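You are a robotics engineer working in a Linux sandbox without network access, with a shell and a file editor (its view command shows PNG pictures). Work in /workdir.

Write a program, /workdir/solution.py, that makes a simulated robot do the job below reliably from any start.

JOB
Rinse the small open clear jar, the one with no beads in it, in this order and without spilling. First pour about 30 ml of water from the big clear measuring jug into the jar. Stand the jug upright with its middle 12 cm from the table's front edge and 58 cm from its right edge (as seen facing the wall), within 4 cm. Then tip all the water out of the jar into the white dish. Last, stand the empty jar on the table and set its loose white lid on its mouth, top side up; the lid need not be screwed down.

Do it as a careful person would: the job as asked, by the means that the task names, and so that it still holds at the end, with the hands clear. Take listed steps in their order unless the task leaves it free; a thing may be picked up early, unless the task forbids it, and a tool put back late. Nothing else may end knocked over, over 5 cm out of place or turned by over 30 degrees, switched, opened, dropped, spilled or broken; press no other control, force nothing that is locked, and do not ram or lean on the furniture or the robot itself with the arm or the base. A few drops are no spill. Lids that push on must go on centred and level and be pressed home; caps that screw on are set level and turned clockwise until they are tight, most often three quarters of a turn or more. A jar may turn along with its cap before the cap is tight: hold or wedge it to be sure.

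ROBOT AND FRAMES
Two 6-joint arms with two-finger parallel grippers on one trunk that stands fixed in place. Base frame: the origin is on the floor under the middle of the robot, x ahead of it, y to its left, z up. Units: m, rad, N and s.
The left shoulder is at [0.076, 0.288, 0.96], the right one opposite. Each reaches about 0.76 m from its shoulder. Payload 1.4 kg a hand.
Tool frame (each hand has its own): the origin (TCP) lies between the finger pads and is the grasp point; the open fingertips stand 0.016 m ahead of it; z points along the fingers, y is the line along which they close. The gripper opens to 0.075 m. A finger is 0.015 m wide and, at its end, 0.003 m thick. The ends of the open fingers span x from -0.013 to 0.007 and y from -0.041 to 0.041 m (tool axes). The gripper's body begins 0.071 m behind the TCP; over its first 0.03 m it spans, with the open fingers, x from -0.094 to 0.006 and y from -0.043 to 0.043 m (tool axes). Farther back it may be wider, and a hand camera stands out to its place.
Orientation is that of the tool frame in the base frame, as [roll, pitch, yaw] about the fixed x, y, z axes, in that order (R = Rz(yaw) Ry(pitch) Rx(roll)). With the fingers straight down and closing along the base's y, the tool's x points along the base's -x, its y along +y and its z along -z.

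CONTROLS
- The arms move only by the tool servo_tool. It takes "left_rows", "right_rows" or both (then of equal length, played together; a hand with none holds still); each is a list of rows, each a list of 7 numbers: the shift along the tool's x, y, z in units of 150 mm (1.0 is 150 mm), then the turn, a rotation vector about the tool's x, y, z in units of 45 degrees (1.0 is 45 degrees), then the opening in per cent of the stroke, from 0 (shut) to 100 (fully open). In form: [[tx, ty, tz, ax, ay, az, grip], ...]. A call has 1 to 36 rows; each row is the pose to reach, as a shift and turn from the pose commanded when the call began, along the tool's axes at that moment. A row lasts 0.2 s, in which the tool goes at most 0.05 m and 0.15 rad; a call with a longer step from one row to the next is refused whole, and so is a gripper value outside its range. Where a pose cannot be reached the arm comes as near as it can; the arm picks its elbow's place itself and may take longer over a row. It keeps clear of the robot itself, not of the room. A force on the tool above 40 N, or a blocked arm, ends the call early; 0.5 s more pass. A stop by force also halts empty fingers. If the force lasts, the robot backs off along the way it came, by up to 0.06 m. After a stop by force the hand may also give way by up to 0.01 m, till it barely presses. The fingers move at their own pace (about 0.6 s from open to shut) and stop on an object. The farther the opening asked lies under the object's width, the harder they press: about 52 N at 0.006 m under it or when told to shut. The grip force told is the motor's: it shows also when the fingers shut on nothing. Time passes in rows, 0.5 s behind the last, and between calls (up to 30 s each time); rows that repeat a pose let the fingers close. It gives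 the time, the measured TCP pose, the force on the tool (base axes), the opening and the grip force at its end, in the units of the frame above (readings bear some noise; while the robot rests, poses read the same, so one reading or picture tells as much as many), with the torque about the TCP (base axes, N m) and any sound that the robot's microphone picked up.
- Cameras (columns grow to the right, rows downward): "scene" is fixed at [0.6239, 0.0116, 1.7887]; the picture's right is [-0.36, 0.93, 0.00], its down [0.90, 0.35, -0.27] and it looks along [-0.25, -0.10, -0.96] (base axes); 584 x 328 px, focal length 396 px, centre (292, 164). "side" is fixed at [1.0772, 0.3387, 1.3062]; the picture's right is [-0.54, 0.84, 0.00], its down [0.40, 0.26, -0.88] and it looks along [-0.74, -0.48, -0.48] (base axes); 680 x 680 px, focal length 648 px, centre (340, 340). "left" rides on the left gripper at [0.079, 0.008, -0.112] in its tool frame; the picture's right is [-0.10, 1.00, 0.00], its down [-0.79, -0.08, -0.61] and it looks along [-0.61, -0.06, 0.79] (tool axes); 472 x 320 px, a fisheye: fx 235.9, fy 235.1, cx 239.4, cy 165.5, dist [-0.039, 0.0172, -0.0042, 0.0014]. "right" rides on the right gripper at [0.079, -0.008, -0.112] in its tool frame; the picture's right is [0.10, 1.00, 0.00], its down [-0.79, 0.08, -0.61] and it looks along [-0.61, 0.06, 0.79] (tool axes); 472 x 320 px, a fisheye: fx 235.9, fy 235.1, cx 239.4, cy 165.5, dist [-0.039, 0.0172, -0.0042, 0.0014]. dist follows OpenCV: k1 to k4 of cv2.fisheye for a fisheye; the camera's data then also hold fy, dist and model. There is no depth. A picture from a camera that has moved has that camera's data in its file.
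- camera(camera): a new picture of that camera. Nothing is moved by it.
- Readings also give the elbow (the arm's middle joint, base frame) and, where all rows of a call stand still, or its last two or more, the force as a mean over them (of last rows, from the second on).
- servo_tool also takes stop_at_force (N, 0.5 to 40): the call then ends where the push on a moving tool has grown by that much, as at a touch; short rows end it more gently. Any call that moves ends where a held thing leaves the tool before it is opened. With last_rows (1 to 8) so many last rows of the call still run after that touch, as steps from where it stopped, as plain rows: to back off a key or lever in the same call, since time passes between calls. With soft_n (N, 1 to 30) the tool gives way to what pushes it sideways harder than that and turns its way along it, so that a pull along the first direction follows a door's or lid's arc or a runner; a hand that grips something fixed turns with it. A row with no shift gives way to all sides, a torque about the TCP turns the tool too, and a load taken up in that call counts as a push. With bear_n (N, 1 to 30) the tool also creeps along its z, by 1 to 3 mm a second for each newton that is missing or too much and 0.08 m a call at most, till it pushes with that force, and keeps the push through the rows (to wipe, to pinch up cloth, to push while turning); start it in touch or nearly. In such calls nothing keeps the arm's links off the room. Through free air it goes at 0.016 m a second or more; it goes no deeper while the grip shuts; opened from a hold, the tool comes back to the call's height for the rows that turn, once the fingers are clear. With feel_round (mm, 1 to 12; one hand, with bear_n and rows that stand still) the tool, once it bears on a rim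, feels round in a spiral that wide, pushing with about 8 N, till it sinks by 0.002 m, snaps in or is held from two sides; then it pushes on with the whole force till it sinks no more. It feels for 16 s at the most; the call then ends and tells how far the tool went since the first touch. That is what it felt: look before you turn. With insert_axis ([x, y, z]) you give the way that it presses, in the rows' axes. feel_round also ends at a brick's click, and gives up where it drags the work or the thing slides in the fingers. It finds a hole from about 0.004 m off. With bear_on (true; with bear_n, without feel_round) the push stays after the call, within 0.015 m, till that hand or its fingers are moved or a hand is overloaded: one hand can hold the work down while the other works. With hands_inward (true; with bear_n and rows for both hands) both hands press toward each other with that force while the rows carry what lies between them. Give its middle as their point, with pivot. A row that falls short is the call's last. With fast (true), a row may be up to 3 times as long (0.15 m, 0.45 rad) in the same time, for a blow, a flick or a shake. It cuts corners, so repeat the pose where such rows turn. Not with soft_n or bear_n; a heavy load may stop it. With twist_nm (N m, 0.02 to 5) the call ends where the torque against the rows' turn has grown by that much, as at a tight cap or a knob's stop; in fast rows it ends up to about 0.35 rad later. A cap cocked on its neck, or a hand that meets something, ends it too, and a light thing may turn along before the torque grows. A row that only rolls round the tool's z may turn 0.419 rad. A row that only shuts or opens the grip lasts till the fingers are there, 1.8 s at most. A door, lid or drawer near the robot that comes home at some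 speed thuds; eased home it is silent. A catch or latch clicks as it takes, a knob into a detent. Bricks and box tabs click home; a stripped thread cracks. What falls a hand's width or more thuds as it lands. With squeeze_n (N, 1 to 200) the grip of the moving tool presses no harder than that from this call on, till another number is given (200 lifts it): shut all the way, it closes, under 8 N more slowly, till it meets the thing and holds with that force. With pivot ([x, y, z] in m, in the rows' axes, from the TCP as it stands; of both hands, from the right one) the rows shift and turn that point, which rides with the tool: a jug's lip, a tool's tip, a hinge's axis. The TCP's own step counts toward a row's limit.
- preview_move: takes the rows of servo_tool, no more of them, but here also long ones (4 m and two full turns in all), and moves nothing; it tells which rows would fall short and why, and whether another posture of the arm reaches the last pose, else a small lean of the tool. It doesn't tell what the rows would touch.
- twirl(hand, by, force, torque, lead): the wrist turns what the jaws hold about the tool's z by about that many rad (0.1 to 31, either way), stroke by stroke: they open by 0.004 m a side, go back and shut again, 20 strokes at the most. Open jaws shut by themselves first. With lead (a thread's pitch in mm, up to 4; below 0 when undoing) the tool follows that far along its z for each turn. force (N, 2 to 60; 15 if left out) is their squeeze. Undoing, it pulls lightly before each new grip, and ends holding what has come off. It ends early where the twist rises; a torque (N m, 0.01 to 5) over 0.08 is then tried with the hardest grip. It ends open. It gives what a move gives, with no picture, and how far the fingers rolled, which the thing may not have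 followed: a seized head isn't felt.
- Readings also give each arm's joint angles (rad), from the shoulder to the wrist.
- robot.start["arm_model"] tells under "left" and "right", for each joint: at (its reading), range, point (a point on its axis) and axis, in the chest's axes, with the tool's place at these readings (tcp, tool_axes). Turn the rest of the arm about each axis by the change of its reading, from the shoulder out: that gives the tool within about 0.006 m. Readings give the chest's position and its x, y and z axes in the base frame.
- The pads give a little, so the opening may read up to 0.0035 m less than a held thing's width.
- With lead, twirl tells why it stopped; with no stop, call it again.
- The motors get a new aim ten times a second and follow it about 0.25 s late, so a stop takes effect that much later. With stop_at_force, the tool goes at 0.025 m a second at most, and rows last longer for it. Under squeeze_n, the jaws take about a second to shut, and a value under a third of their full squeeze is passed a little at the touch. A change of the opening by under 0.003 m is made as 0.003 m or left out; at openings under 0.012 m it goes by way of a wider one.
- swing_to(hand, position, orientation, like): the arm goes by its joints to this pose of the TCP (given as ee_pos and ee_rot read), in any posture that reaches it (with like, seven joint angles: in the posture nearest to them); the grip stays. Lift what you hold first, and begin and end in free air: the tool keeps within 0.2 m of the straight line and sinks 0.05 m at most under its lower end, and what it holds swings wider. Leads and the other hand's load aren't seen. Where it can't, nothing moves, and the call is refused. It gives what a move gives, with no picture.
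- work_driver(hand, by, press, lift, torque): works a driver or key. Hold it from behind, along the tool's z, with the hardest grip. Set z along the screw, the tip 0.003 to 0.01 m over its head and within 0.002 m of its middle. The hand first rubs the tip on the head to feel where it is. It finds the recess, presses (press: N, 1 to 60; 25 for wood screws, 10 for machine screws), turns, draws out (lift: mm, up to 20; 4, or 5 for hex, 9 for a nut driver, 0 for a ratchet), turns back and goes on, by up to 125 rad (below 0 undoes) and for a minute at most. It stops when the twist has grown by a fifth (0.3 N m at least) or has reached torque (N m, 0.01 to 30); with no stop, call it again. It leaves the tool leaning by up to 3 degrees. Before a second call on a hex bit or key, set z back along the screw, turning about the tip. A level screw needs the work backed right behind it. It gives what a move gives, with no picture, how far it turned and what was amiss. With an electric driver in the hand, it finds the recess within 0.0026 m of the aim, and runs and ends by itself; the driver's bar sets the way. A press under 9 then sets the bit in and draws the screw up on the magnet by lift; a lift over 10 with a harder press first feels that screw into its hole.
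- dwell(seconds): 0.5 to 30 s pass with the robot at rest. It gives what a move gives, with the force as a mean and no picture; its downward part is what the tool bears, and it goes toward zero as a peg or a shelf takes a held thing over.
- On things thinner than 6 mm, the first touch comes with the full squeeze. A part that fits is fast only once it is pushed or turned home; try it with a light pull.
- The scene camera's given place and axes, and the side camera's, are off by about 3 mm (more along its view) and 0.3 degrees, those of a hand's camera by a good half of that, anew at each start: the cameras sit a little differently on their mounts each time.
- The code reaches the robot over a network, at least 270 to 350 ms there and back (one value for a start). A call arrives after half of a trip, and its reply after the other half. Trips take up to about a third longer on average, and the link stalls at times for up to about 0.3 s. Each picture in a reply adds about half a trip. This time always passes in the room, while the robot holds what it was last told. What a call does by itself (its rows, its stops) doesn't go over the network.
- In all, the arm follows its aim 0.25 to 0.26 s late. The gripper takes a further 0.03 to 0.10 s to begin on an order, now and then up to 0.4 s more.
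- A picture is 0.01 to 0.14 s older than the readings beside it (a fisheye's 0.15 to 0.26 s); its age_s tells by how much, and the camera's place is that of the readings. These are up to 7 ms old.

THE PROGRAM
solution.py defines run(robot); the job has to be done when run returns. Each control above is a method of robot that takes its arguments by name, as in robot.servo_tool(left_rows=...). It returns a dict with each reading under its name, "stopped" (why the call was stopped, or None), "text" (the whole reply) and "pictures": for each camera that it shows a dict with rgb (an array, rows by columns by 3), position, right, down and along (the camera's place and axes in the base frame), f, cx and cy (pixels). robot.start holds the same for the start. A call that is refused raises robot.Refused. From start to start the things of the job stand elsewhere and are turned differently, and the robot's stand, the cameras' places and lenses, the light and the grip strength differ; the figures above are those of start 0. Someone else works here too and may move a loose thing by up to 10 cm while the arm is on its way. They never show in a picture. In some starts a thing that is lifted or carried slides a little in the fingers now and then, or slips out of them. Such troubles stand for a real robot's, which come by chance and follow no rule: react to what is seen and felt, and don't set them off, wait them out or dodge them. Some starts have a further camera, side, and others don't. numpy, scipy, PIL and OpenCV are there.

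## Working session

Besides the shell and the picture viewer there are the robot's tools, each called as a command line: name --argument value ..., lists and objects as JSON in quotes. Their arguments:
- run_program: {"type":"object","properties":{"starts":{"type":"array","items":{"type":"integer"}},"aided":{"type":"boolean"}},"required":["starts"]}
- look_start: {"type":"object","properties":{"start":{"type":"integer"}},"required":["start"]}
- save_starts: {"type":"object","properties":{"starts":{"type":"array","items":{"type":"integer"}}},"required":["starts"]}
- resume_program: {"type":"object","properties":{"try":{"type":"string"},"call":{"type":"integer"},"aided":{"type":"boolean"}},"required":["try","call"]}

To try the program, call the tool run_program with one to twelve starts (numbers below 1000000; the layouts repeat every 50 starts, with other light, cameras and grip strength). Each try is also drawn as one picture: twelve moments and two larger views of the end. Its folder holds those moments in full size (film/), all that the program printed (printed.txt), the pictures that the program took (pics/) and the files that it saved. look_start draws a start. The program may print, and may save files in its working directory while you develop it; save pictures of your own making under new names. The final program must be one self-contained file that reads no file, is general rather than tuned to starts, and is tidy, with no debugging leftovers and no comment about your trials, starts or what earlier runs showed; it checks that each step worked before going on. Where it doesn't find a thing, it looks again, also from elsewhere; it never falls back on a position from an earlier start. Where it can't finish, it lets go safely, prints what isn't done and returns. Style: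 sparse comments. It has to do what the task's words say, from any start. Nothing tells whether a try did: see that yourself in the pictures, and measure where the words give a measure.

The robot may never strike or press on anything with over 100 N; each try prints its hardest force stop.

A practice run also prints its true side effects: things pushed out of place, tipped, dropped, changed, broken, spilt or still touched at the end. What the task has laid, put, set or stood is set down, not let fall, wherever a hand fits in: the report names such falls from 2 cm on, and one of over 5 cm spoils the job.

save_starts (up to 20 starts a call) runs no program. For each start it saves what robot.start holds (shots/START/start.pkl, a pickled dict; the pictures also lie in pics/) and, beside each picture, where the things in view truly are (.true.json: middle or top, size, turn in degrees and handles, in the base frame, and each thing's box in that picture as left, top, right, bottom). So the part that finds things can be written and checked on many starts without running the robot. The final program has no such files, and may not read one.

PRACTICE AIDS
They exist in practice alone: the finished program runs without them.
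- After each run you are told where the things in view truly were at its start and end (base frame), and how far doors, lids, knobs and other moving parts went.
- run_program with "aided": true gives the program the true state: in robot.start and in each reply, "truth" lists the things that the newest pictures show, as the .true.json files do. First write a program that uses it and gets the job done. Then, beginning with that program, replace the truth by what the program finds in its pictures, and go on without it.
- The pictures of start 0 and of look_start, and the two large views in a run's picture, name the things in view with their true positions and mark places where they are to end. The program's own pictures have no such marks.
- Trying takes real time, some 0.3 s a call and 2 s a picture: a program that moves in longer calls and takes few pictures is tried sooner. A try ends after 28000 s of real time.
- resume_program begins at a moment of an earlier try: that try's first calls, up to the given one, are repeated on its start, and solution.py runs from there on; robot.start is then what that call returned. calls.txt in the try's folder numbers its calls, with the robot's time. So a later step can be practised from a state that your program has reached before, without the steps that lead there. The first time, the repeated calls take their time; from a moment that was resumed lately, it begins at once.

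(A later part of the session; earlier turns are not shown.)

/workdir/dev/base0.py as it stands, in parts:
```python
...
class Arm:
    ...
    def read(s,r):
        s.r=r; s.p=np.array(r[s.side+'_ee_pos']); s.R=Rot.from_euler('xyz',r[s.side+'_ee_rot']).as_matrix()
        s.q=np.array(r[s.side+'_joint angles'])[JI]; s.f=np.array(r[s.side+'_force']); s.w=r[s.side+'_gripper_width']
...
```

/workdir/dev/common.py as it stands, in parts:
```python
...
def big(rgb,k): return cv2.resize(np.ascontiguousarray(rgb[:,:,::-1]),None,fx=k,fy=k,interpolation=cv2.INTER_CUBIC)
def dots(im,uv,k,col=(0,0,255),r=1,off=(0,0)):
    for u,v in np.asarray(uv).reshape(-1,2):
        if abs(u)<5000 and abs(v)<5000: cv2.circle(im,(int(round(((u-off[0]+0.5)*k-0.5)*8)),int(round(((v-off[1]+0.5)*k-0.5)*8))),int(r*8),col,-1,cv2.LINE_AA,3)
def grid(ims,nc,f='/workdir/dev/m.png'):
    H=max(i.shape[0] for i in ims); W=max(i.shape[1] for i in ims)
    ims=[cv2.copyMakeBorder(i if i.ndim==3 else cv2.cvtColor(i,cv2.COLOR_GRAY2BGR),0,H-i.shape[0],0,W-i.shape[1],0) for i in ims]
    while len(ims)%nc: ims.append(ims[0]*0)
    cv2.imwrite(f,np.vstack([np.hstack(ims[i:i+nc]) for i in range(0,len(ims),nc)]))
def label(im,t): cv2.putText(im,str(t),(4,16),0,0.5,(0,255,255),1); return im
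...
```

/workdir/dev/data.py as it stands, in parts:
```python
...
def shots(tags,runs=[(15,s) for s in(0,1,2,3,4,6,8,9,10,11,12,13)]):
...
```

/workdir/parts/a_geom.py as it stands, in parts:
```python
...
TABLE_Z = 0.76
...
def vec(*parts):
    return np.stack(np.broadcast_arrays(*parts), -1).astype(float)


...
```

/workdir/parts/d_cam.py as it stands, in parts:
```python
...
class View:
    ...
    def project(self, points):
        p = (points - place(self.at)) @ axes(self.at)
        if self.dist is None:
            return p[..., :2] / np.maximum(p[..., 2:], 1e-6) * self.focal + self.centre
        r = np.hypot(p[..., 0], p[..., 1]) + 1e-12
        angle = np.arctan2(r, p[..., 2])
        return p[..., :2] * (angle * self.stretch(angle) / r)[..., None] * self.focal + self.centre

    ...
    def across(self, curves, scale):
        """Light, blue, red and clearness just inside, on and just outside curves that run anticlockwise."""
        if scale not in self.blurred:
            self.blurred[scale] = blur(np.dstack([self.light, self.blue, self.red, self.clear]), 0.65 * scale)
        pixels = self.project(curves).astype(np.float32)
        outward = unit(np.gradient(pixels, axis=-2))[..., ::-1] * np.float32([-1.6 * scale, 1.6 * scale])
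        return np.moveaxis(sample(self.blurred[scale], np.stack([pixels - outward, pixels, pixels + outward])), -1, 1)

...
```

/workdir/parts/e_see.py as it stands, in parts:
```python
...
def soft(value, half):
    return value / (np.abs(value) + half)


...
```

```bash
cd /workdir; cat dev/dbg.py dev/p9.py dev/p6.py dev/p7.py dev/p8.py
```

```text
import pickle as _pk, time as _tm
LOG=[]
class Spy:
    def __init__(s,r): s._r=r; s.start=r.start; s.last=r.start; LOG.append(('start',{},r.start,{}))
    def __getattr__(s,n):
        f=getattr(s._r,n)
        def g(**kw):
            r=f(**kw); s.last=r; LOG.append((n,kw,r,{}))
            if 'out of reach' in r.get('text','') or r.get('stopped'): print('!!',len(LOG)-1,r.get('stopped'),[l for l in r['text'].split('\n') if 'reach' in l or 'clear' in l])
            return r
        return g
def note(**kw): LOG[-1][3].update(kw)
def truth(r,name):
    c=[t for t in r.get('truth',[]) if t['name']==name]
    if name=='sorting dish':
        tb=[t for t in LOG[0][2]['truth'] if t['name']=='work table'][0]['top'][:2]
        c=[t for t in c if min(np.linalg.norm(np.array(t['centre'][:2])-tb-o) for o in ([-.07,.33],[.01,.42]))>0.01]
    return c[0] if c else None
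def true_jug(r):
    """pose from centre, handle, yaw, tilt"""
    from scipy.optimize import least_squares
    t=truth(r,'water jug')
    if t is None: return None
    c=np.array(t['centre']); h=np.array(t['handles'][0]); return t,c,h
def state(A,tag=''):
    e=inv(A.target)@A.tool
    note(tag=tag,side=A.side,cmd=A.command.copy(),goal=A.goal.copy(),q=A.q.copy(),drag=A.drag.copy(),sag=A.weight*A.sag(A.q),skew=A.skew.copy(),bias=A.bias.copy())
    print(len(LOG)-1,tag,A.side[0],'t%.1f'%LOG[-1][2].get('clock',0),'dp',np.round((A.tool[:3,3]-A.target[:3,3])*1e3,1),'dq',np.round((A.q-A.goal)/RAD,2),'bias',np.round(A.bias/RAD,1),'m%.2f'%margin(A.command),'w',A.width)
def dump(): _pk.dump(LOG,open('log.pkl','wb'))
np.set_printoptions(precision=4,suppress=True,linewidth=200)
def jug_true(r):
    t=truth(r,'water jug'); c=np.array(t['centre']); h=np.array(t['handles'][0]); v=c-h
    yaw=np.arctan2(v[1],v[0]); pitch=np.arctan2(-v[2],np.hypot(v[0],v[1]))-np.arctan2(0.0075,0.0805)
    if t['tilt']>45: yaw=t['yaw']*RAD+np.pi
    if t['tilt']==0: pitch=0
    rot=about(UP,yaw)@about(Y,pitch)
    return pose(c-rot@[-0.0145,0,0.0725],rot),pitch/RAD,t['tilt']
def jugshow(R):
    J,p,tl=jug_true(R.robot.last); H=inv(R.tool)@J; G=inv(H)
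    print('     jug tilt %.1f/%d'%(p,tl),'lip',np.round(apply(J,[0.0715,0,0.145]),4),'G',np.round(1e3*G[:3,3],1),'lean %.1f'%(np.arctan2(G[0,2],-G[2,2])/RAD))
    return H
def run(robot):
    try: main(Spy(robot))
    finally: dump()
class Table:
    def __init__(s): s.things={}
    def bare(s,p): return s.front+0.29-p[...,0]
def parked(side):
    s=1 if side=='left' else -1
    return pose([0.2,0.5*s,1.0],aim(s*0.9,0.2))
def main(robot):
    L,R=Arm(robot,'left'),Arm(robot,'right'); T=Table(); P=Planner((L,R),T)
    tb=truth(robot.start,'work table')['top']; T.front=tb[0]-0.4; T.right=tb[1]-0.75
    def see(cam,arm=None,tag=''):
        r=robot.camera(camera=cam); note(tag=tag,skew=arm.skew if arm else None); return View(r['pictures'][cam],arm)
    for A,s in((L,1),(R,-1)):
        A.opening=0.0
        if A.target[2,3]<0.95: A.move(pose([*place(A.target)[:2],0.96],aim(0,0.35)))
        Vs=[]
        for tool in(pose([0.45,0.28*s,0.99],aim(s*45*RAD,25*RAD)),pose([0.33,0.3*s,0.99],aim(-s*20*RAD,10*RAD)),parked(A.side)):
            P.go(A,tool); Vs.append(see(A.side,A,'cal'))
        A.calibrate(wrist_skew(Vs)); print('skew',A.skew[3:]/RAD)
    see('scene',tag='survey'); r=robot.last
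    T.things=dict(jug=jug_true(r)[0],**{k:standing(*truth(r,n)['centre'][:2]) for k,n in(('jar','spare bead jar'),('lid','jar lid'),('dish','sorting dish'))})
    def visit(A,tool,tag,opening=0.0):
        A.opening=opening
        try: P.go(A,tool); see(A.side,A,tag)
        except Trouble as e: print(tag,e)
    def hover(A,name,lean,z,up,back):
        p=place(T.things[name]); az=bearing(p-BASES[A.side]); yaw=az+np.arange(-60,61,10)*RAD
        G=pose(p+UP*(z+up)-back*heading(yaw),aim(yaw,lean*RAD)); return G[np.argmax(P.ease(A,G,(),0.075)-0.3*np.abs(yaw-az))]
    J=place(T.things['jug']); az=bearing(J-BASES['right'])
    for s in(1,-1): visit(R,P.viewpoint(R,J+UP*0.08,0.27,(-0.38,0.42*s,0.82),az+s*50*RAD,52*RAD),'jug')
    see('scene',tag='busy')
    visit(R,hover(R,'jar',45,0.03,0.06,0.03),'jar',0.075)
    R.opening=0; P.go(R,parked('right'))
    visit(L,hover(L,'jar',50,0.03,0.06,0.03),'jar',0.075); see('scene',tag='busy')
    visit(L,hover(L,'lid',20,0.016,0.045,0.01),'lid',0.075)
    visit(L,hover(L,'dish',15,0.1,0.02,0.0),'dish',0.043)
    jar=place(T.things['jar']); a=bearing(jar-BASES['right'])-80*RAD
    visit(L,P.viewpoint(L,jar+UP*0.046,0.2,(-0.42,-0.34,0.84),a,24*RAD),'watch')
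LIP=np.array([0.0715,0,0.145])
class Table:
    def __init__(s): s.things={}
    def bare(s,p): return s.front+0.29-p[...,0]
def parked(side):
    s=1 if side=='left' else -1
    return pose([0.2,0.5*s,1.0],aim(s*0.9,0.2))
def jar_true(r,name='spare bead jar',h=0.029):
    return pose(np.array(truth(r,name)['centre'])-UP*h)
def main(robot):
    L,R=Arm(robot,'left'),Arm(robot,'right'); T=Table(); P=Planner((L,R),T)
    tb=truth(robot.start,'work table')['top']; T.front=tb[0]-0.4; T.right=tb[1]-0.75
    def see(cam,arm=None):
        r=robot.camera(camera=cam); return View(r['pictures'][cam],arm)
    def survey():
        r=robot.camera(camera='scene')
        T.things=dict(jug=jug_true(r)[0],jar=jar_true(r),lid=jar_true(r,'jar lid',0.006),dish=jar_true(r,'sorting dish',0.0115))
    survey()
    for A,s in((L,1),(R,-1)):
        A.opening=0.0
        if A.target[2,3]<0.95: A.move(pose([*place(A.target)[:2],0.96],aim(0,0.35)))
        Vs=[]
        for tool in(pose([0.45,0.28*s,0.99],aim(s*45*RAD,25*RAD)),pose([0.33,0.3*s,0.99],aim(-s*20*RAD,10*RAD)),parked(A.side)):
            P.go(A,tool); Vs.append(see(A.side,A))
        A.skew=wrist_skew(Vs); print('skew',A.skew[3:]/RAD,wrist_skew(Vs[:2])[3:]/RAD)
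    survey()
    J,jar=T.things['jug'],T.things['jar']
    G=pose([-0.077,0,0.098],aim(0,72*RAD))
    R.opening=0.06; P.go(R,J@G@pose([0,0,-0.045]),skip=('handle',)); see('right',R)
    R.move(J@G,0.05); state(R,'in'); R.grip(0); H=jugshow(R); see('right',R)
    R.weight_at=apply(H,[0,0,0.045]); R.load=load_balls('jug',H); del T.things['jug']
    R.bear(6.3); state(R,'bear'); R.rise(0.025,0.04,learn=0); R.weigh(); state(R,'lift'); print(R.weight); H=jugshow(R); see('right',R)
    az=bearing(place(jar)-BASES['right'])
    def at(tilt,lip):
        rot=about(UP,az)@about(Y,tilt*RAD); return pose(lip-rot@LIP,rot)@inv(H)
    spot=place(jar)+UP*0.070-0.004*heading(az)
    P.go(R,at(35,spot+UP*0.055-0.035*heading(az)),0.09,level=True); state(R,'35'); H=jugshow(R); see('right',R)
    a=az-85*RAD; rot=aim(a+14*RAD,38*RAD); view=pose(place(jar)-0.17*heading(a)+UP*0.115-rot@CAMERA_AT,rot)
    print('view ease',P.ease(L,view),place(view))
    a=az-80*RAD; rot=aim(a+22*RAD,38*RAD); view=pose(place(jar)-0.18*heading(a)+UP*0.125-rot@CAMERA_AT,rot)
    P.go(L,view); see('left',L)
    piv=lambda: apply(H,LIP)
    R.move(at(57,spot+UP*0.004),0.04,piv()); state(R,'57'); jugshow(R); see('left',L)
    for k in range(2):
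        lip=apply(jug_true(robot.last)[0],LIP); e=spot+UP*0.004-lip; print('e',e*1e3)
        R.move(shifted(R.target,e),0.02,learn=0); state(R,'align'); H=jugshow(R); see('left',L)
    see('right',R); see('side'); see('scene')
    start=R.target; lip=apply(start,apply(H,LIP)); pin=chain('right',R.goal)[2][3]
    def tipped(a): 
        rot=about(pin,a*RAD); return pose(lip-UP*min(0.004,a*0.001)+rot@(place(start)-lip),rot@axes(start))
    for a in [1.5,3]+list(np.arange(3.4,7.1,0.4)):
        R.follow([R.solve(tipped(a))],learn=0); state(R,'%.1f'%a); jugshow(R); see('left',L); see('left',L)
    R.run(R.line(R.target,shifted(tipped(0),UP*0.003),piv()),0.05,learn=0); see('left',L); robot.dwell(seconds=2); see('left',L); see('side')
    R.move(at(35,spot+UP*0.055-0.035*heading(az)),0.05,piv()); see('left',L)
    yaws=np.arange(-60,120,10)*RAD; ends=standing(T.front+0.12,T.right+0.58,yaws)@inv(H)
    e=P.ease(R,ends); print(np.round(e,2)); end=ends[np.argmax(e-0.1*np.abs(wrap(yaws-az)))]
    P.go(L,shifted(L.target,[0,0.08,0.08]))
    P.go(R,shifted(end,UP*0.02),0.09,level=True); jugshow(R); see('right',R); R.move(end,0.03,learn=0); state(R,'down'); jugshow(R); R.bear(0); state(R,'unload'); jugshow(R)
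    R.load=NO_BALLS; R.grip(0.06); jugshow(R); R.move(R.target@pose([0,0,-0.045]),0.06); survey(); P.go(R,parked('right')); survey()
class Table:
    def __init__(s): s.things={}
    def bare(s,p): return s.front+0.29-p[...,0]
def parked(side):
    s=1 if side=='left' else -1
    return pose([0.2,0.5*s,1.0],aim(s*0.9,0.2))
def jar_true(r,name='spare bead jar',h=0.029):
    c=[t for t in r['truth'] if t['name']==name and t['centre'][0]<0.6]
    return pose(np.array(c[0]['centre'])-UP*h) if c else None
def show(A,name):
    t=[t for t in A.robot.last['truth'] if t['name']==name]
    if t: print('    ',name,t[0]['centre'],t[0]['tilt'],'in tool',np.round(1e3*apply(inv(A.tool),t[0]['centre']),1),'F',A.robot.last.get('left_force'))
JAR_LIP=np.array([0.0195,0,0.058])
def dump_poses(dish,held,az,spin,tilt,extra):
    rot=about(UP,az)@about(Y,tilt)
    height=np.maximum(0.036+0.03/np.tan(np.minimum(tilt,90*RAD)),0.036+extra*eased((tilt-70*RAD)/(55*RAD)))
    return pose(place(dish)+height[...,None]*UP-rot@JAR_LIP,rot@about(UP,spin))@inv(held)
def main(robot):
    L,R=Arm(robot,'left'),Arm(robot,'right'); T=Table(); P=Planner((L,R),T)
    L.skew[3:]=np.array([-3.4146,-0.5438,-2.5605])*RAD; R.skew[3:]=np.array([-1.3398,0.8733,-2.942])*RAD
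    T.front=0.35
    def see(cam,arm=None):
        r=robot.camera(camera=cam); return View(r['pictures'][cam],arm)
    def survey():
        r=robot.camera(camera='scene')
        new=dict(jug=jug_true(r)[0],jar=jar_true(r),lid=jar_true(r,'jar lid',0.006),dish=jar_true(r,'sorting dish',0.0115))
        T.things.update({k:v for k,v in new.items() if v is not None})
    survey(); jar,dish=T.things['jar'],T.things['dish']
    yaw,lean=combinations(np.arange(-120,61,10)*RAD,np.array([45])*RAD)
    G=pose(place(jar)+UP*0.03,aim(yaw,lean)); e=P.ease(L,G,('jar',),0.075); print(np.round(e,2))
    g=G[np.argmax(e-0.1*np.abs(yaw-bearing(place(jar)-BASES['left'])))]
    L.opening=0.075; P.go(L,g@pose([0,0,-0.07])); see('left',L); L.move(g@pose([0,0,-0.035]),0.06); see('left',L); L.move(g,0.05); state(L,'at jar'); see('left',L)
    L.grip(0,squeeze_n=20); show(L,'spare bead jar'); see('left',L)
    held=inv(L.tool)@pose(place(jar),about(UP,bearing(g[:3,2]))); L.load=load_balls('jar',held); del T.things['jar']
    L.rise(0.02,0.04); show(L,'spare bead jar'); see('left',L)
    az,spin,extra=combinations(np.arange(-180,180,15)*RAD,np.arange(-120,121,15)*RAD,(0,0.015,0.03,0.05,0.07))
    tilts=np.array([50,65,80,95,110,120,130])*RAD
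    tools=dump_poses(dish,held,az[:,None],spin[:,None],tilts[None]+0*az[:,None],extra[:,None])
    e=P.ease(L,tools,('dish',)).min(1); sc=e-5*extra-0.05*np.abs(spin)
    for k in np.argsort(-sc)[:6]: print(az[k]/RAD,spin[k]/RAD,extra[k],e[k])
    k=np.argmax(sc); print(np.round(L.solve(tools[k])/RAD))
    D=lambda t: dump_poses(dish,held,az[k],spin[k],np.asarray(t)*RAD,extra[k])
    P.go(L,D(45.),0.1,level=True); state(L,'45'); show(L,'spare bead jar'); see('left',L); see('side'); see('scene')
    a=45
    for b in (65,80,95,110,120,130):
        L.run(L.solve(D(np.linspace(a,b,8))),0.06); a=b; state(L,str(b)); show(L,'spare bead jar'); see('side'); see('left',L)
    robot.dwell(seconds=2); see('side'); see('left',L)
    L.run(L.solve(D(np.linspace(130,45,20))),0.15); show(L,'spare bead jar')
    P.go(L,shifted(g,UP*0.02),0.15,level=True); see('left',L); L.move(shifted(g,-UP*0.003),0.03,learn=0); state(L,'down'); show(L,'spare bead jar')
    L.load=NO_BALLS; L.grip(0.075); show(L,'spare bead jar'); L.move(g@pose([0,0,-0.07]),0.06); see('left',L); survey()
    lid,jar=T.things['lid'],T.things['jar']
    rot=aim(-28*RAD,20*RAD); g=pose(place(lid)+UP*0.002-rot@[0.003,0,0.016]+UP*0.001,rot); print(P.ease(L,g,('lid',)))
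    L.opening=0.07; P.go(L,shifted(g,UP*0.05)); see('left',L); L.move(shifted(g,UP*0.02),0.05); see('left',L); L.move(g,0.03); state(L,'at lid'); show(L,'jar lid'); see('left',L); see('side')
    L.grip(0,squeeze_n=15); state(L,'grip'); show(L,'jar lid'); see('left',L)
    L.rise(0.02,0.04); show(L,'jar lid'); see('left',L); del T.things['lid']
    on=shifted(g,place(jar)-place(lid)+UP*0.058)
    P.go(L,shifted(on,UP*0.025),0.1,level=True); see('left',L); see('side')
    for h in (0.012,0.006,0.002,-0.002,-0.006,-0.01):
        if h>0:
            c=[t for t in robot.last['truth'] if t['name']=='jar lid']
            if c: e=place(jar)-np.array(c[0]['centre']); e[2]=0; on=shifted(on,e)
        L.move(shifted(on,UP*h),0.03,learn=0); state(L,'h%.3f'%h); show(L,'jar lid'); see('left',L)
    see('side'); L.grip(0.07); show(L,'jar lid'); L.rise(0.04,0.05); see('left',L); P.go(L,parked('left')); see('side'); see('scene'); show(L,'jar lid'); show(L,'spare bead jar')
class Table:
    def __init__(s): s.things={}
    def bare(s,p): return s.front+0.29-p[...,0]
def show(A,name):
    t=[t for t in A.robot.last['truth'] if t['name']==name]
    if t: print('    ',name,t[0]['centre'],t[0]['tilt'],'in tool',np.round(1e3*apply(inv(A.tool),t[0]['centre']),1))
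JAR_LIP=np.array([0.0195,0,0.058])
def dump_poses(dish,held,az,spin,drift,extra,tilt):
    way=az+drift*(tilt-90*RAD); rot=about(UP,way)@about(Y,tilt)
    height=np.maximum(0.034+0.04/np.tan(np.minimum(tilt,90*RAD)),0.034+extra*eased((tilt-70*RAD)/(50*RAD)))
    return pose(place(dish)+height[...,None]*UP+AHEAD*heading(way)-rot@JAR_LIP,rot@about(UP,spin))@inv(held)
AHEAD=0.003; STEP=7.6
def main(robot):
    L,R=Arm(robot,'left'),Arm(robot,'right'); T=Table(); P=Planner((L,R),T)
    L.skew[3:]=np.array([-3.4146,-0.5438,-2.5605])*RAD; R.skew[3:]=np.array([-1.3398,0.8733,-2.942])*RAD
    T.front=0.35
    def see(cam,arm=None):
        r=robot.camera(camera=cam); return View(r['pictures'][cam],arm)
    dish=standing(0.491,0.265); T.things=dict(dish=dish)
    L.opening=0
    held=inv(L.tool)@pose(np.array([0.41,0.054,0.801])-UP*0.029,about(UP,bearing(L.tool[:3,2]))); held[1,3]=0
    held=pose([0.0064+0.0205,0,0.002+0.0205],axes(held)) if 0 else held
    print(held); L.load=load_balls('jar',held)
    D=lambda t: dump_poses(dish,held,100*RAD,0,0.2,0.02,np.asarray(t)*RAD)
    print(P.ease(L,D([30.,50,70,90,110,115]),('dish',)))
    P.go(L,D(33.),0.1,level=True); state(L,'pre'); show(L,'spare bead jar'); see('left',L); see('side')
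    L.follow(L.solve(D(np.r_[35,39,45,np.arange(45+STEP,108,STEP),111,114,115])),learn=0,**({'fast':True} if STEP>8 else {})); state(L,'tipped'); see('side'); show(L,'spare bead jar'); see('left',L)
    robot.dwell(seconds=2); see('side'); see('left',L)
    L.run(L.solve(D(np.linspace(115,45,20))),0.15); L.rise(0.08); see('side'); see('left',L)
```

```bash
cd /workdir; cat dev/common.py dev/data.py dev/fake.py dev/t.py; ls shots | wc -l; ls shots/0 shots/0/*; cat shots/0/pics/*scene*.true.json | head -c 2500
```

```text
import pickle,json,glob,os,sys
for f in sorted(glob.glob('/workdir/parts/*.py')): exec(compile(open(f).read(),f,'exec'))
np.set_printoptions(legacy='1.25')
np.set_printoptions(precision=4,suppress=True,linewidth=180)
STARTS=sorted(int(x) for x in os.listdir('/workdir/shots') if os.path.exists(f'/workdir/shots/{x}/start.pkl'))
def load(s):
    d=pickle.load(open(f'/workdir/shots/{s}/start.pkl','rb')); T={}
    for f in glob.glob(f'/workdir/shots/{s}/pics/*.true.json'):
        for t in json.load(open(f))['things']:
            if t['name']=='sorting dish': T.setdefault('dishes',[]).append(t)
            else: T[t['name']]=t
    tb=np.array(T['work table']['top'][:2])
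    T['sorting dish']=[t for t in T['dishes'] if min(np.linalg.norm(np.array(t['centre'][:2])-tb-o) for o in ([-.07,.33],[.01,.42]))>0.01][0]
    return d,T
def big(rgb,k): return cv2.resize(np.ascontiguousarray(rgb[:,:,::-1]),None,fx=k,fy=k,interpolation=cv2.INTER_CUBIC)
def dots(im,uv,k,col=(0,0,255),r=1,off=(0,0)):
    for u,v in np.asarray(uv).reshape(-1,2):
        if abs(u)<5000 and abs(v)<5000: cv2.circle(im,(int(round(((u-off[0]+0.5)*k-0.5)*8)),int(round(((v-off[1]+0.5)*k-0.5)*8))),int(r*8),col,-1,cv2.LINE_AA,3)
def grid(ims,nc,f='/workdir/dev/m.png'):
    H=max(i.shape[0] for i in ims); W=max(i.shape[1] for i in ims)
    ims=[cv2.copyMakeBorder(i if i.ndim==3 else cv2.cvtColor(i,cv2.COLOR_GRAY2BGR),0,H-i.shape[0],0,W-i.shape[1],0) for i in ims]
    while len(ims)%nc: ims.append(ims[0]*0)
    cv2.imwrite(f,np.vstack([np.hstack(ims[i:i+nc]) for i in range(0,len(ims),nc)]))
def label(im,t): cv2.putText(im,str(t),(4,16),0,0.5,(0,255,255),1); return im
def runlog(n): return pickle.load(open(glob.glob(f'/workdir/runs/{int(n):03d}_*')[0]+'/log.pkl','rb'))
def runlog(n,s='*'): return pickle.load(open(glob.glob(f'/workdir/runs/{int(n):03d}_start{s}')[0]+'/log.pkl','rb'))
def tool_of(r,side): return pose(r[side+'_ee_pos'],Rotation.from_euler('xyz',r[side+'_ee_rot']).as_matrix())
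def tr(r,name,L=None):
    c=[t for t in r.get('truth',[]) if t['name']==name]
    if name=='sorting dish':
        tb=[t for t in (L[0][2] if L else r)['truth'] if t['name']=='work table'][0]['top'][:2]
        c=[t for t in c if min(np.linalg.norm(np.array(t['centre'][:2])-tb-o) for o in ([-.07,.33],[.01,.42]))>0.01]
    return c[0] if c else None
def moves(L,side):
    C=tool_of(L[0][2],side); q=joints(side,C); out=[]
    for i,(n,kw,r,nt) in enumerate(L):
        if n!='servo_tool': continue
        rows=kw.get(side+'_rows'); qn=joints(side,tool_of(r,side))
        if rows:
            path=[joints(side,C@pose(np.array(w[:3])*0.15,turn(np.array(w[3:6])*np.pi/4))) for w in rows]
            w=rows[-1]; C=C@pose(np.array(w[:3])*0.15,turn(np.array(w[3:6])*np.pi/4))
            out.append((i,np.array(path),q,qn))
        q=qn
    return out

def ring(radius,z,n=36): a=np.arange(n)*2*np.pi/n; return vec(radius*np.cos(a),radius*np.sin(a),z)
class Fake:
    def __init__(s,st): s.start=st
def arm_of(r,side,skew=None):
    A=Arm(Fake(r),side)
    if skew is not None: A.calibrate(skew)
    return A
def views(L,cam,skew=None):
    out=[]; last=L[0][2]
    for i,(n,kw,r,nt) in enumerate(L):
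        if 'left_ee_pos' in r: last=r
        if cam in r.get('pictures',{}): out.append((i,View(r['pictures'][cam],arm_of(last,cam,skew) if cam in('left','right') else None),r))
    return out

def jug_of(t):
    c=np.array(t['centre']); h=np.array(t['handles'][0]); v=c-h
    yaw=np.arctan2(v[1],v[0]); pitch=np.arctan2(-v[2],np.hypot(v[0],v[1]))-np.arctan2(0.0075,0.0805)
    y2=t['yaw']*RAD+np.pi
    if t['tilt']>45 or (t['tilt']==0 and abs(wrap(y2-yaw))<0.03): yaw=y2
    if t['tilt']==0: pitch=0
    rot=about(UP,yaw)@about(Y,pitch)
    return pose(c-rot@[-0.0145,0,0.0725],rot)
def things_of(T):
    return dict(jug=jug_of(T['water jug']),**{k:standing(*T[n]['centre'][:2]) for k,n in(('jar','spare bead jar'),('lid','jar lid'),('dish','sorting dish')) if n in T})
exec(open('dev/common.py').read())
import copy
def shots(tags,runs=[(15,s) for s in(0,1,2,3,4,6,8,9,10,11,12,13)]):
    for n,s in runs:
        L=runlog(n,s); arms={c:arm_of(L[0][2],c) for c in('left','right')}; sk={}
        for i,(nm,kw,r,nt) in enumerate(L):
            if nt.get('skew') is not None and nt.get('tag')!='cal': sk[kw['camera']]=nt['skew']
        for i,(nm,kw,r,nt) in enumerate(L):
            if 'left_ee_pos' in r: [a.take(r) for a in arms.values()]
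            if nm=='camera' and nt.get('tag') in tags:
                c=kw['camera']; A=arms.get(c); A and A.calibrate(sk[c]); A=copy.copy(A)
                th={k:standing(*t['centre'][:2]) for k,t in(('jar',tr(r,'spare bead jar')),('lid',tr(r,'jar lid')),('dish',tr(r,'sorting dish',L))) if t and t['tilt']<5}
                if tr(r,'water jug'): th['jug']=jug_of(tr(r,'water jug'))
                yield s,i,c,nt['tag'],View(r['pictures'][c],A),th,A,tr(L[0][2],'work table')['top']
def scenes():
    for s,i,c,tag,v,th,A,tb in shots(('survey',)): yield 'r%d'%s,v,th,tb
    for s in STARTS:
        d,T=load(s)
        if 'water jug' in T: yield s,View(d['pictures']['scene']),things_of(T),T['work table']['top']
SK44={'left':np.r_[0,0,0,np.array([-3.4146,-0.5438,-2.5605])*RAD],'right':np.r_[0,0,0,np.array([-1.3398,0.8733,-2.942])*RAD]}
def walk(n,s,sk=SK44):
    L=runlog(n,s); arms={c:arm_of(L[0][2],c,sk[c]) for c in sk}; th={}
    for i,(nm,kw,r,nt) in enumerate(L):
        if 'left_ee_pos' in r: [a.take(r) for a in arms.values()]
        for k,t in(('jar',tr(r,'spare bead jar')),('lid',tr(r,'jar lid'))):
            if t: th[k]=pose(np.array(t['centre'])-UP*(0.029 if k=='jar' else 0.006))
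        if tr(r,'water jug'): th['jug']=jug_of(tr(r,'water jug'))
        if nm=='camera': c=kw['camera']; yield i,c,View(r['pictures'][c],arms.get(c)),dict(th),{k:copy.copy(a) for k,a in arms.items()}
# dry run against a perfect robot, to catch coding errors
exec(open('dev/common.py').read())
PICS=load(44)[0]['pictures']
class Robot:
    def __init__(s,n):
        s.start=runlog(*n[:2])[int(n[2]) if len(n)>2 else 0][2]; s.T={k:tool_of(s.start,k) for k in('left','right')}; s.w={'left':0.075,'right':0.075}
    def rep(s):
        r=dict(s.start); r['pictures']=PICS; r['text']=''; r['stopped']=None
        for k in s.T: r[k+'_ee_pos']=place(s.T[k]); r[k+'_ee_rot']=Rotation.from_matrix(axes(s.T[k])).as_euler('xyz'); r[k+'_gripper_width']=s.w[k]
        return r
    def servo_tool(s,**kw):
        for k in s.T:
            rows=kw.get(k+'_rows')
            if rows:
                a=np.array(rows); assert len(a)<=36; P=pose(a[:,:3]*0.15,turn(a[:,3:6]*np.pi/4)); D=inv(np.concatenate([np.eye(4)[None],P[:-1]]))@P
                assert norm(place(D)).max()<0.05 and norm(turn_of(axes(D))).max()<0.15,(norm(place(D)).max(),norm(turn_of(axes(D))).max())
                s.T[k]=s.T[k]@P[-1]; s.w[k]=a[-1,6]*0.00075
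        return s.rep()
    def camera(s,**kw): return s.rep()
    def dwell(s,**kw): return s.rep()
G={}; exec(compile(open('solution.py').read(),'solution.py','exec'),G); G['dump']=lambda:0; G['run'](Robot(sys.argv[1:]))
exec(open('dev/data.py').read())
W=np.array([1,0.7,0.8,0.8]); ims=[]; acc=[]
b,z=np.meshgrid(np.arange(30,150,0.25)*RAD,np.arange(0.15,0,-0.00025)); wall=jug_radius(z)[...,None]*heading(b)+z[...,None]*UP
for i,c,v,th,arms in walk(12,44):
    if c!='left' or i not in(27,29,33,39,45,51,57,63,69,72,76): continue
    J=th['jug']; jar=place(th['jar']); p,sc=locate(rate_jar,v,spots(jar,0.02,0.0015),1.0,0.008); off=p-jar
    mk=lambda x: shifted(J,off)@pose(LIP+x[...,:3],turn(x[...,3:]))@pose(-LIP); x=np.zeros(6)
    for s in(2,1): x,bs=maximise(lambda x:rate_jug_edges(v,mk(x),s)@W,x,np.array([.0015]*3+[.01]*3)*s,12,80)
    print(i,'jar',np.round(off*1e3,1),'%.2f'%sc,'lip',np.round(axes(J)@x[:3]*1e3,1),np.round(x[3:]/RAD,1),rate_jug_edges(v,mk(x)[None],1).round(2))
    if i in(27,33,57,76):
        im=big(v.rgb[:300,:330],2); F=mk(x); eye=apply(inv(F),place(v.at))[None]; h=np.linspace(0.005,0.135,8)
        for part in(jug_rim(),circle(0.0505,0.002,16),outline(h[:,None]*UP,eye,jug_radius(h)[:,None]),outline(HANDLE,eye,np.array([0.005,0.0105,0.005]))[:,:,::2]): dots(im,v.project(apply(F,part.reshape(-1,3))),2)
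        ims.append(label(im,i))
    if i>28: im=sample(v.red,v.project(apply(mk(x),wall.reshape(-1,3))).reshape(b.shape+(2,))); acc.append(im-np.median(im))
im=cv2.cvtColor(np.clip(100+np.mean(acc,0)*900,0,255).astype('u1'),cv2.COLOR_GRAY2BGR)
for bb in range(30,150,10):
    for zz in range(0,150,10): cv2.circle(im,((bb-30)*4,(150-zz)*4),1,(0,255,255) if bb!=90 and zz%50 else (0,0,255),-1)
grid(ims+[im],3)
49
shots/0/start.pkl

shots/0:
pics
start.pkl

shots/0/pics:
000_left.json
000_left.png
000_left.true.json
000_right.json
000_right.png
000_right.true.json
000_scene.json
000_scene.png
000_scene.true.json
000_side.json
000_side.png
000_side.true.json
{"time_s": 0.0, "things": [{"name": "water jug", "centre": [0.561, -0.297, 0.832], "size": [0.173, 0.12, 0.145], "yaw": -95.0, "tilt": 0, "foot_top_z": [0.76, 0.905], "handles": [[0.554, -0.377, 0.84]], "box": [147, 174, 217, 229]}, {"name": "spare bead jar", "centre": [0.619, 0.098, 0.789], "size": [0.046, 0.046, 0.058], "yaw": -128.0, "tilt": 0, "foot_top_z": [0.76, 0.818], "box": [319, 277, 339, 297]}, {"name": "work table", "top": [0.8, 0.0, 0.76], "size": [1.44, 0.74], "yaw": -90.0}, {"name": "sorting dish", "centre": [0.476, 0.191, 0.772], "size": [0.08, 0.078, 0.023], "yaw": -60.0, "tilt": 0, "foot_top_z": [0.76, 0.783], "box": [367, 228, 399, 261]}, {"name": "jar lid", "centre": [0.5, 0.1, 0.766], "size": [0.045, 0.045, 0.012], "yaw": -90.0, "tilt": 0, "foot_top_z": [0.76, 0.772], "box": [335, 232, 354, 250]}]}
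```

View /workdir/start0/pics/000_scene.png

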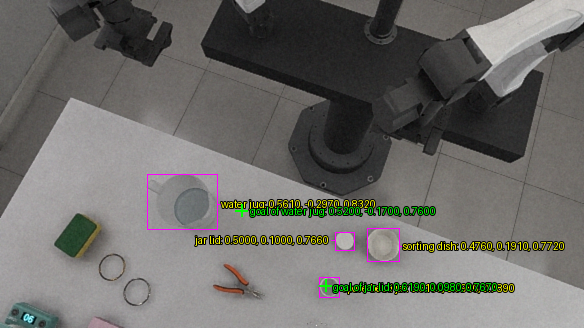

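```bash
cd /workdir; cat > dev/t.py <<'E'
exec(open('dev/data.py').read())
ims=[]
for s,i,c,tag,v,th,A,tb in shots(('survey',)):
    im=big(v.rgb,1); fr=tb[0]-0.4; ri=tb[1]-0.75
    dots(im,v.project(vec(fr,np.linspace(ri,0.7,12),TABLE_Z)),1); dots(im,v.project(vec(np.linspace(fr,1,8),ri,TABLE_Z)),1)
    ims.append(label(im,s))
grid(ims,3)
E
python3 dev/t.py
```

```text
(no output)
```

View /workdir/dev/m.png

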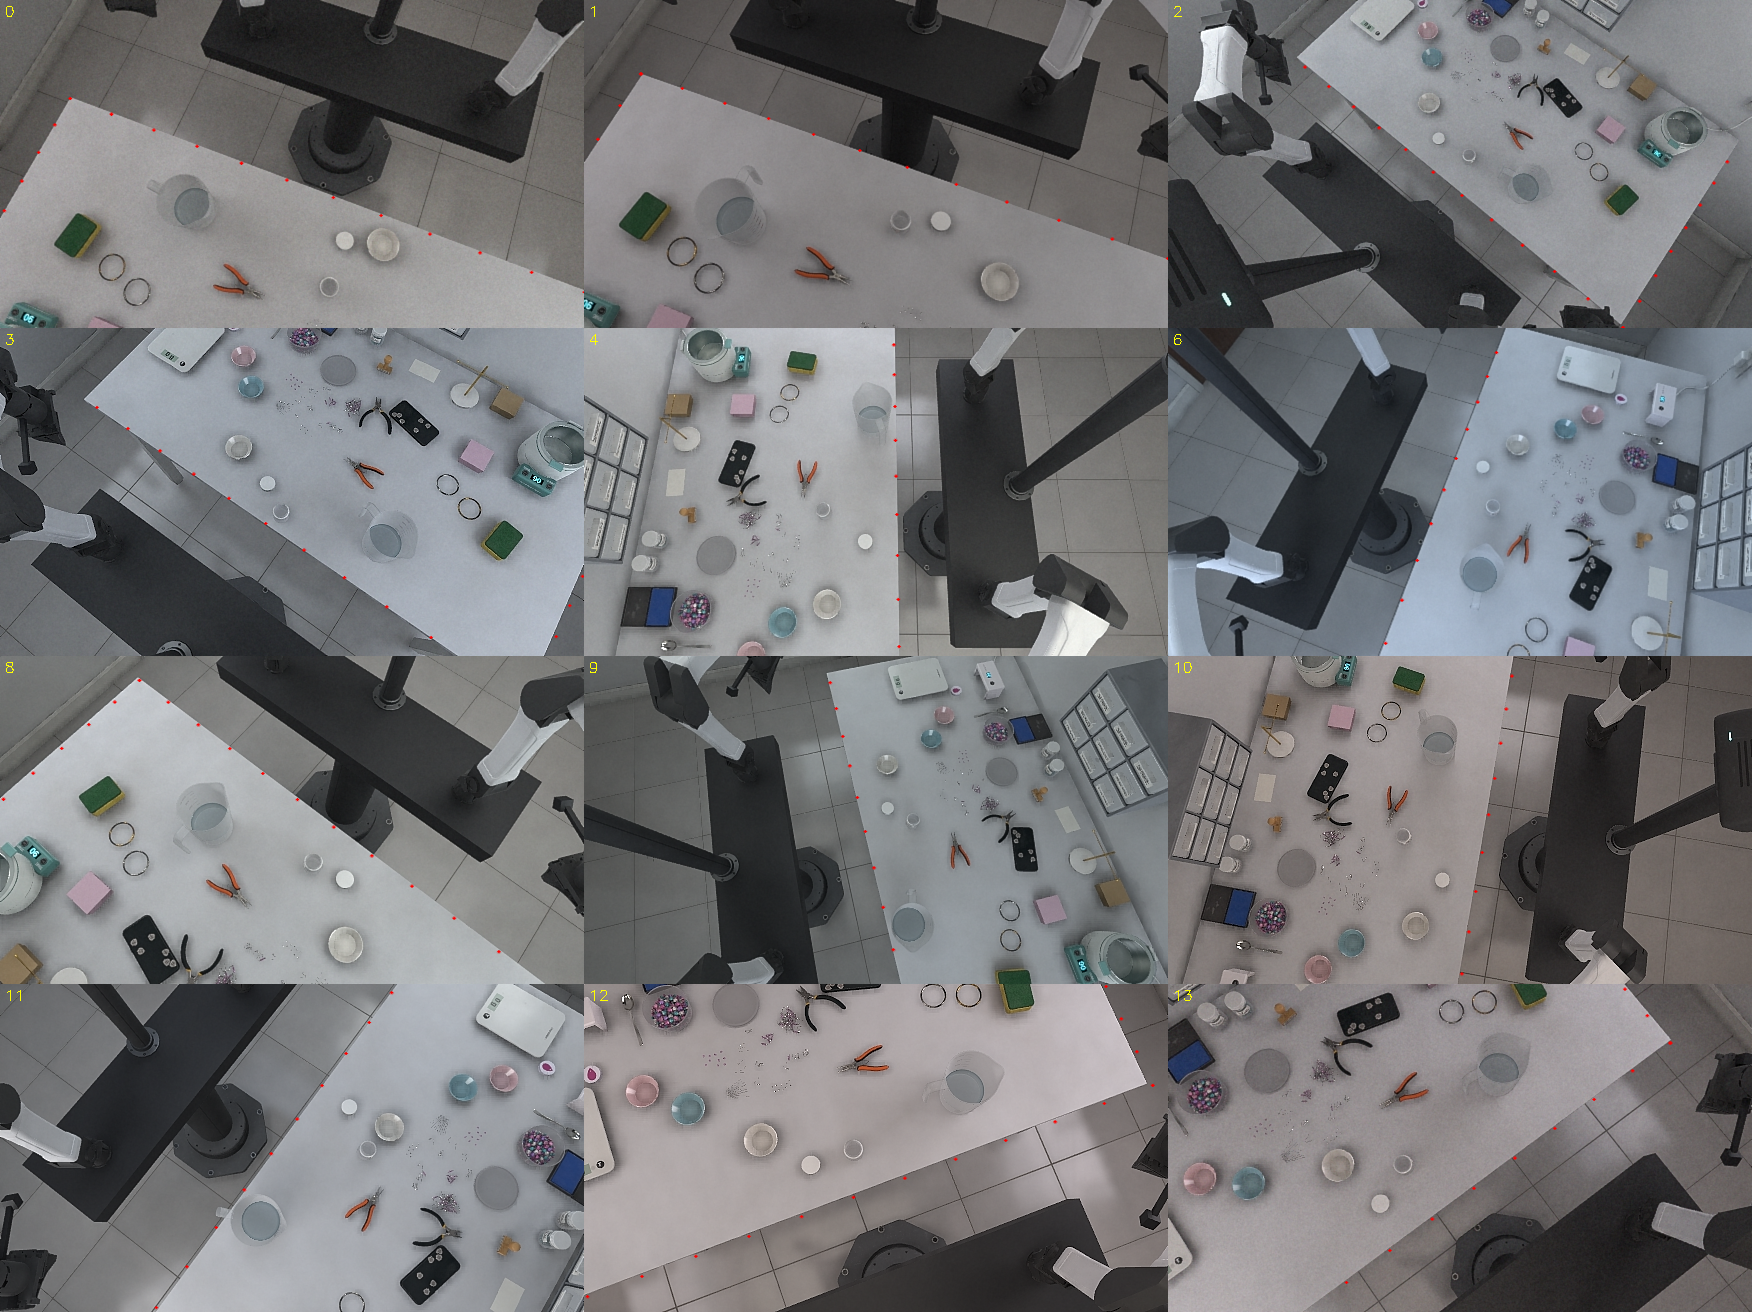

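```bash
cd /workdir; cat > dev/t.py <<'E'
exec(open('dev/data.py').read())
def table_edge(views, start, along, outward):
    steps = np.arange(0, 0.4, 0.002)
    lines = start + steps[:, None, None] * outward + np.linspace(0, 1, 60)[:, None] * along
    out=[]
    for view in views:
        inner, on, outer = view.across(lines, 1.6)
        seen = np.minimum(inner[3], outer[3]) > 0.9
        step = soft(inner[0] - outer[0], 0.06) * seen
        score = np.abs(step.sum(-1)) / np.maximum(seen.sum(-1), 20)
        out.append(score)
    return steps,out
import matplotlib; matplotlib.use('Agg'); import matplotlib.pyplot as plt
D={}
for s,i,c,tag,v,th,A,tb in shots(('survey','cal')): D.setdefault(s,[tb,[]])[1].append((c,v))
fig,ax=plt.subplots(6,4,figsize=(16,11)); ax=ax.ravel()
for k,(s,(tb,vs)) in enumerate(D.items()):
    fr=tb[0]-0.4; ri=tb[1]-0.75
    st,o=table_edge([v for c,v in vs],np.array([0.55,-0.5,TABLE_Z]),Y*1.0,-X)
    for (c,v),sc in zip(vs,o): ax[2*k].plot(0.55-st-fr,sc,color={'left':'g','right':'b','scene':'r'}[c],lw=.8)
    st,o=table_edge([v for c,v in vs],np.array([fr+0.02,-0.5,TABLE_Z]),X*0.4,-Y)
    for (c,v),sc in zip(vs,o): ax[2*k+1].plot(-0.5-st-ri,sc,color={'left':'g','right':'b','scene':'r'}[c],lw=.8)
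    ax[2*k].set_title(s,fontsize=8)
plt.tight_layout(); plt.savefig('dev/m.png',dpi=90)
E
python3 dev/t.py
```

```text
Traceback (most recent call last):
  File "/workdir/dev/t.py", line 13, in <module>
    import matplotlib; matplotlib.use('Agg'); import matplotlib.pyplot as plt
    ^^^^^^^^^^^^^^^^^
ModuleNotFoundError: No module named 'matplotlib'
```

View /workdir/dev/m.png

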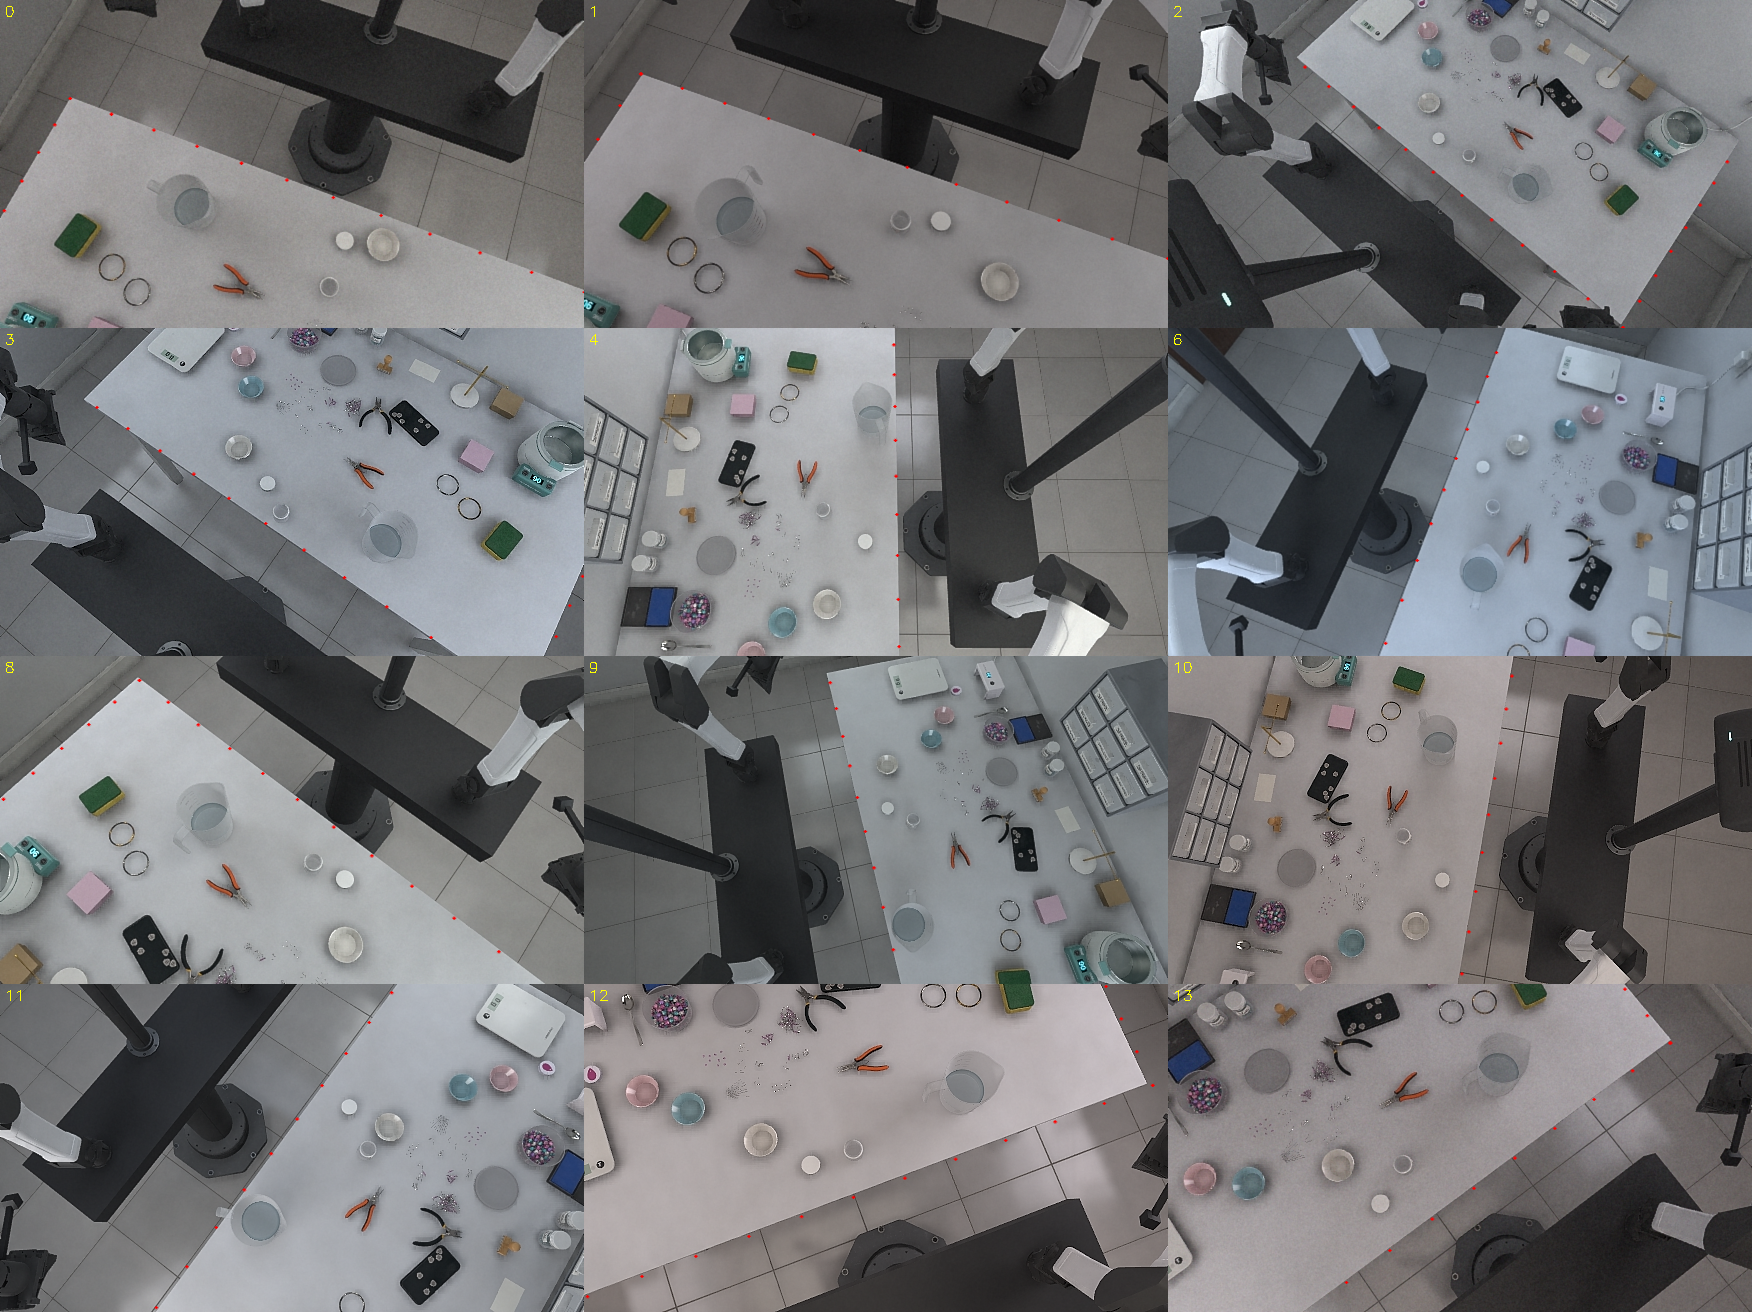

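```bash
cd /workdir; cat >> dev/common.py <<'E'
def plot(series,xr,yr,size=(400,160),title=''):
    im=np.full((size[1],size[0],3),255,'u1'); f=lambda x,y: np.stack([(np.asarray(x)-xr[0])/(xr[1]-xr[0])*size[0],(1-(np.asarray(y)-yr[0])/(yr[1]-yr[0]))*size[1]],-1).clip(-5000,5000).astype(np.int32)
    cv2.polylines(im,[f([0,0],yr)],False,(200,200,200)); cv2.polylines(im,[f(xr,[0,0])],False,(200,200,200))
    for x,y,col in series: cv2.polylines(im,[f(x,y)],False,col,1,cv2.LINE_AA)
    cv2.rectangle(im,(0,0),(size[0]-1,size[1]-1),(0,0,0)); cv2.putText(im,str(title),(4,14),0,0.45,(0,0,0),1); return im
COL={'left':(0,160,0),'right':(255,0,0),'scene':(0,0,255)}
E
python3 - <<'E'
s=open('dev/t.py').read()
s=s[:s.index('import matplotlib')]+'''D={}; ims=[]
for s,i,c,tag,v,th,A,tb in shots(('survey','cal')): D.setdefault(s,[tb,[]])[1].append((c,v))
for k,(s,(tb,vs)) in enumerate(D.items()):
    fr=tb[0]-0.4; ri=tb[1]-0.75
    st,o=table_edge([v for c,v in vs],np.array([0.55,-0.5,TABLE_Z]),Y*1.0,-X)
    ims.append(plot([(0.55-st-fr,sc,COL[c]) for (c,v),sc in zip(vs,o)],(-.2,.2),(0,1),title='%d front'%s))
    st,o=table_edge([v for c,v in vs],np.array([fr+0.02,-0.5,TABLE_Z]),X*0.4,-Y)
    ims.append(plot([(-0.5-st-ri,sc,COL[c]) for (c,v),sc in zip(vs,o)],(-.2,.2),(0,1),title='right'))
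grid(ims,4)
'''
open('dev/t.py','w').write(s)
E
python3 dev/t.py
```

```text
(no output)
```

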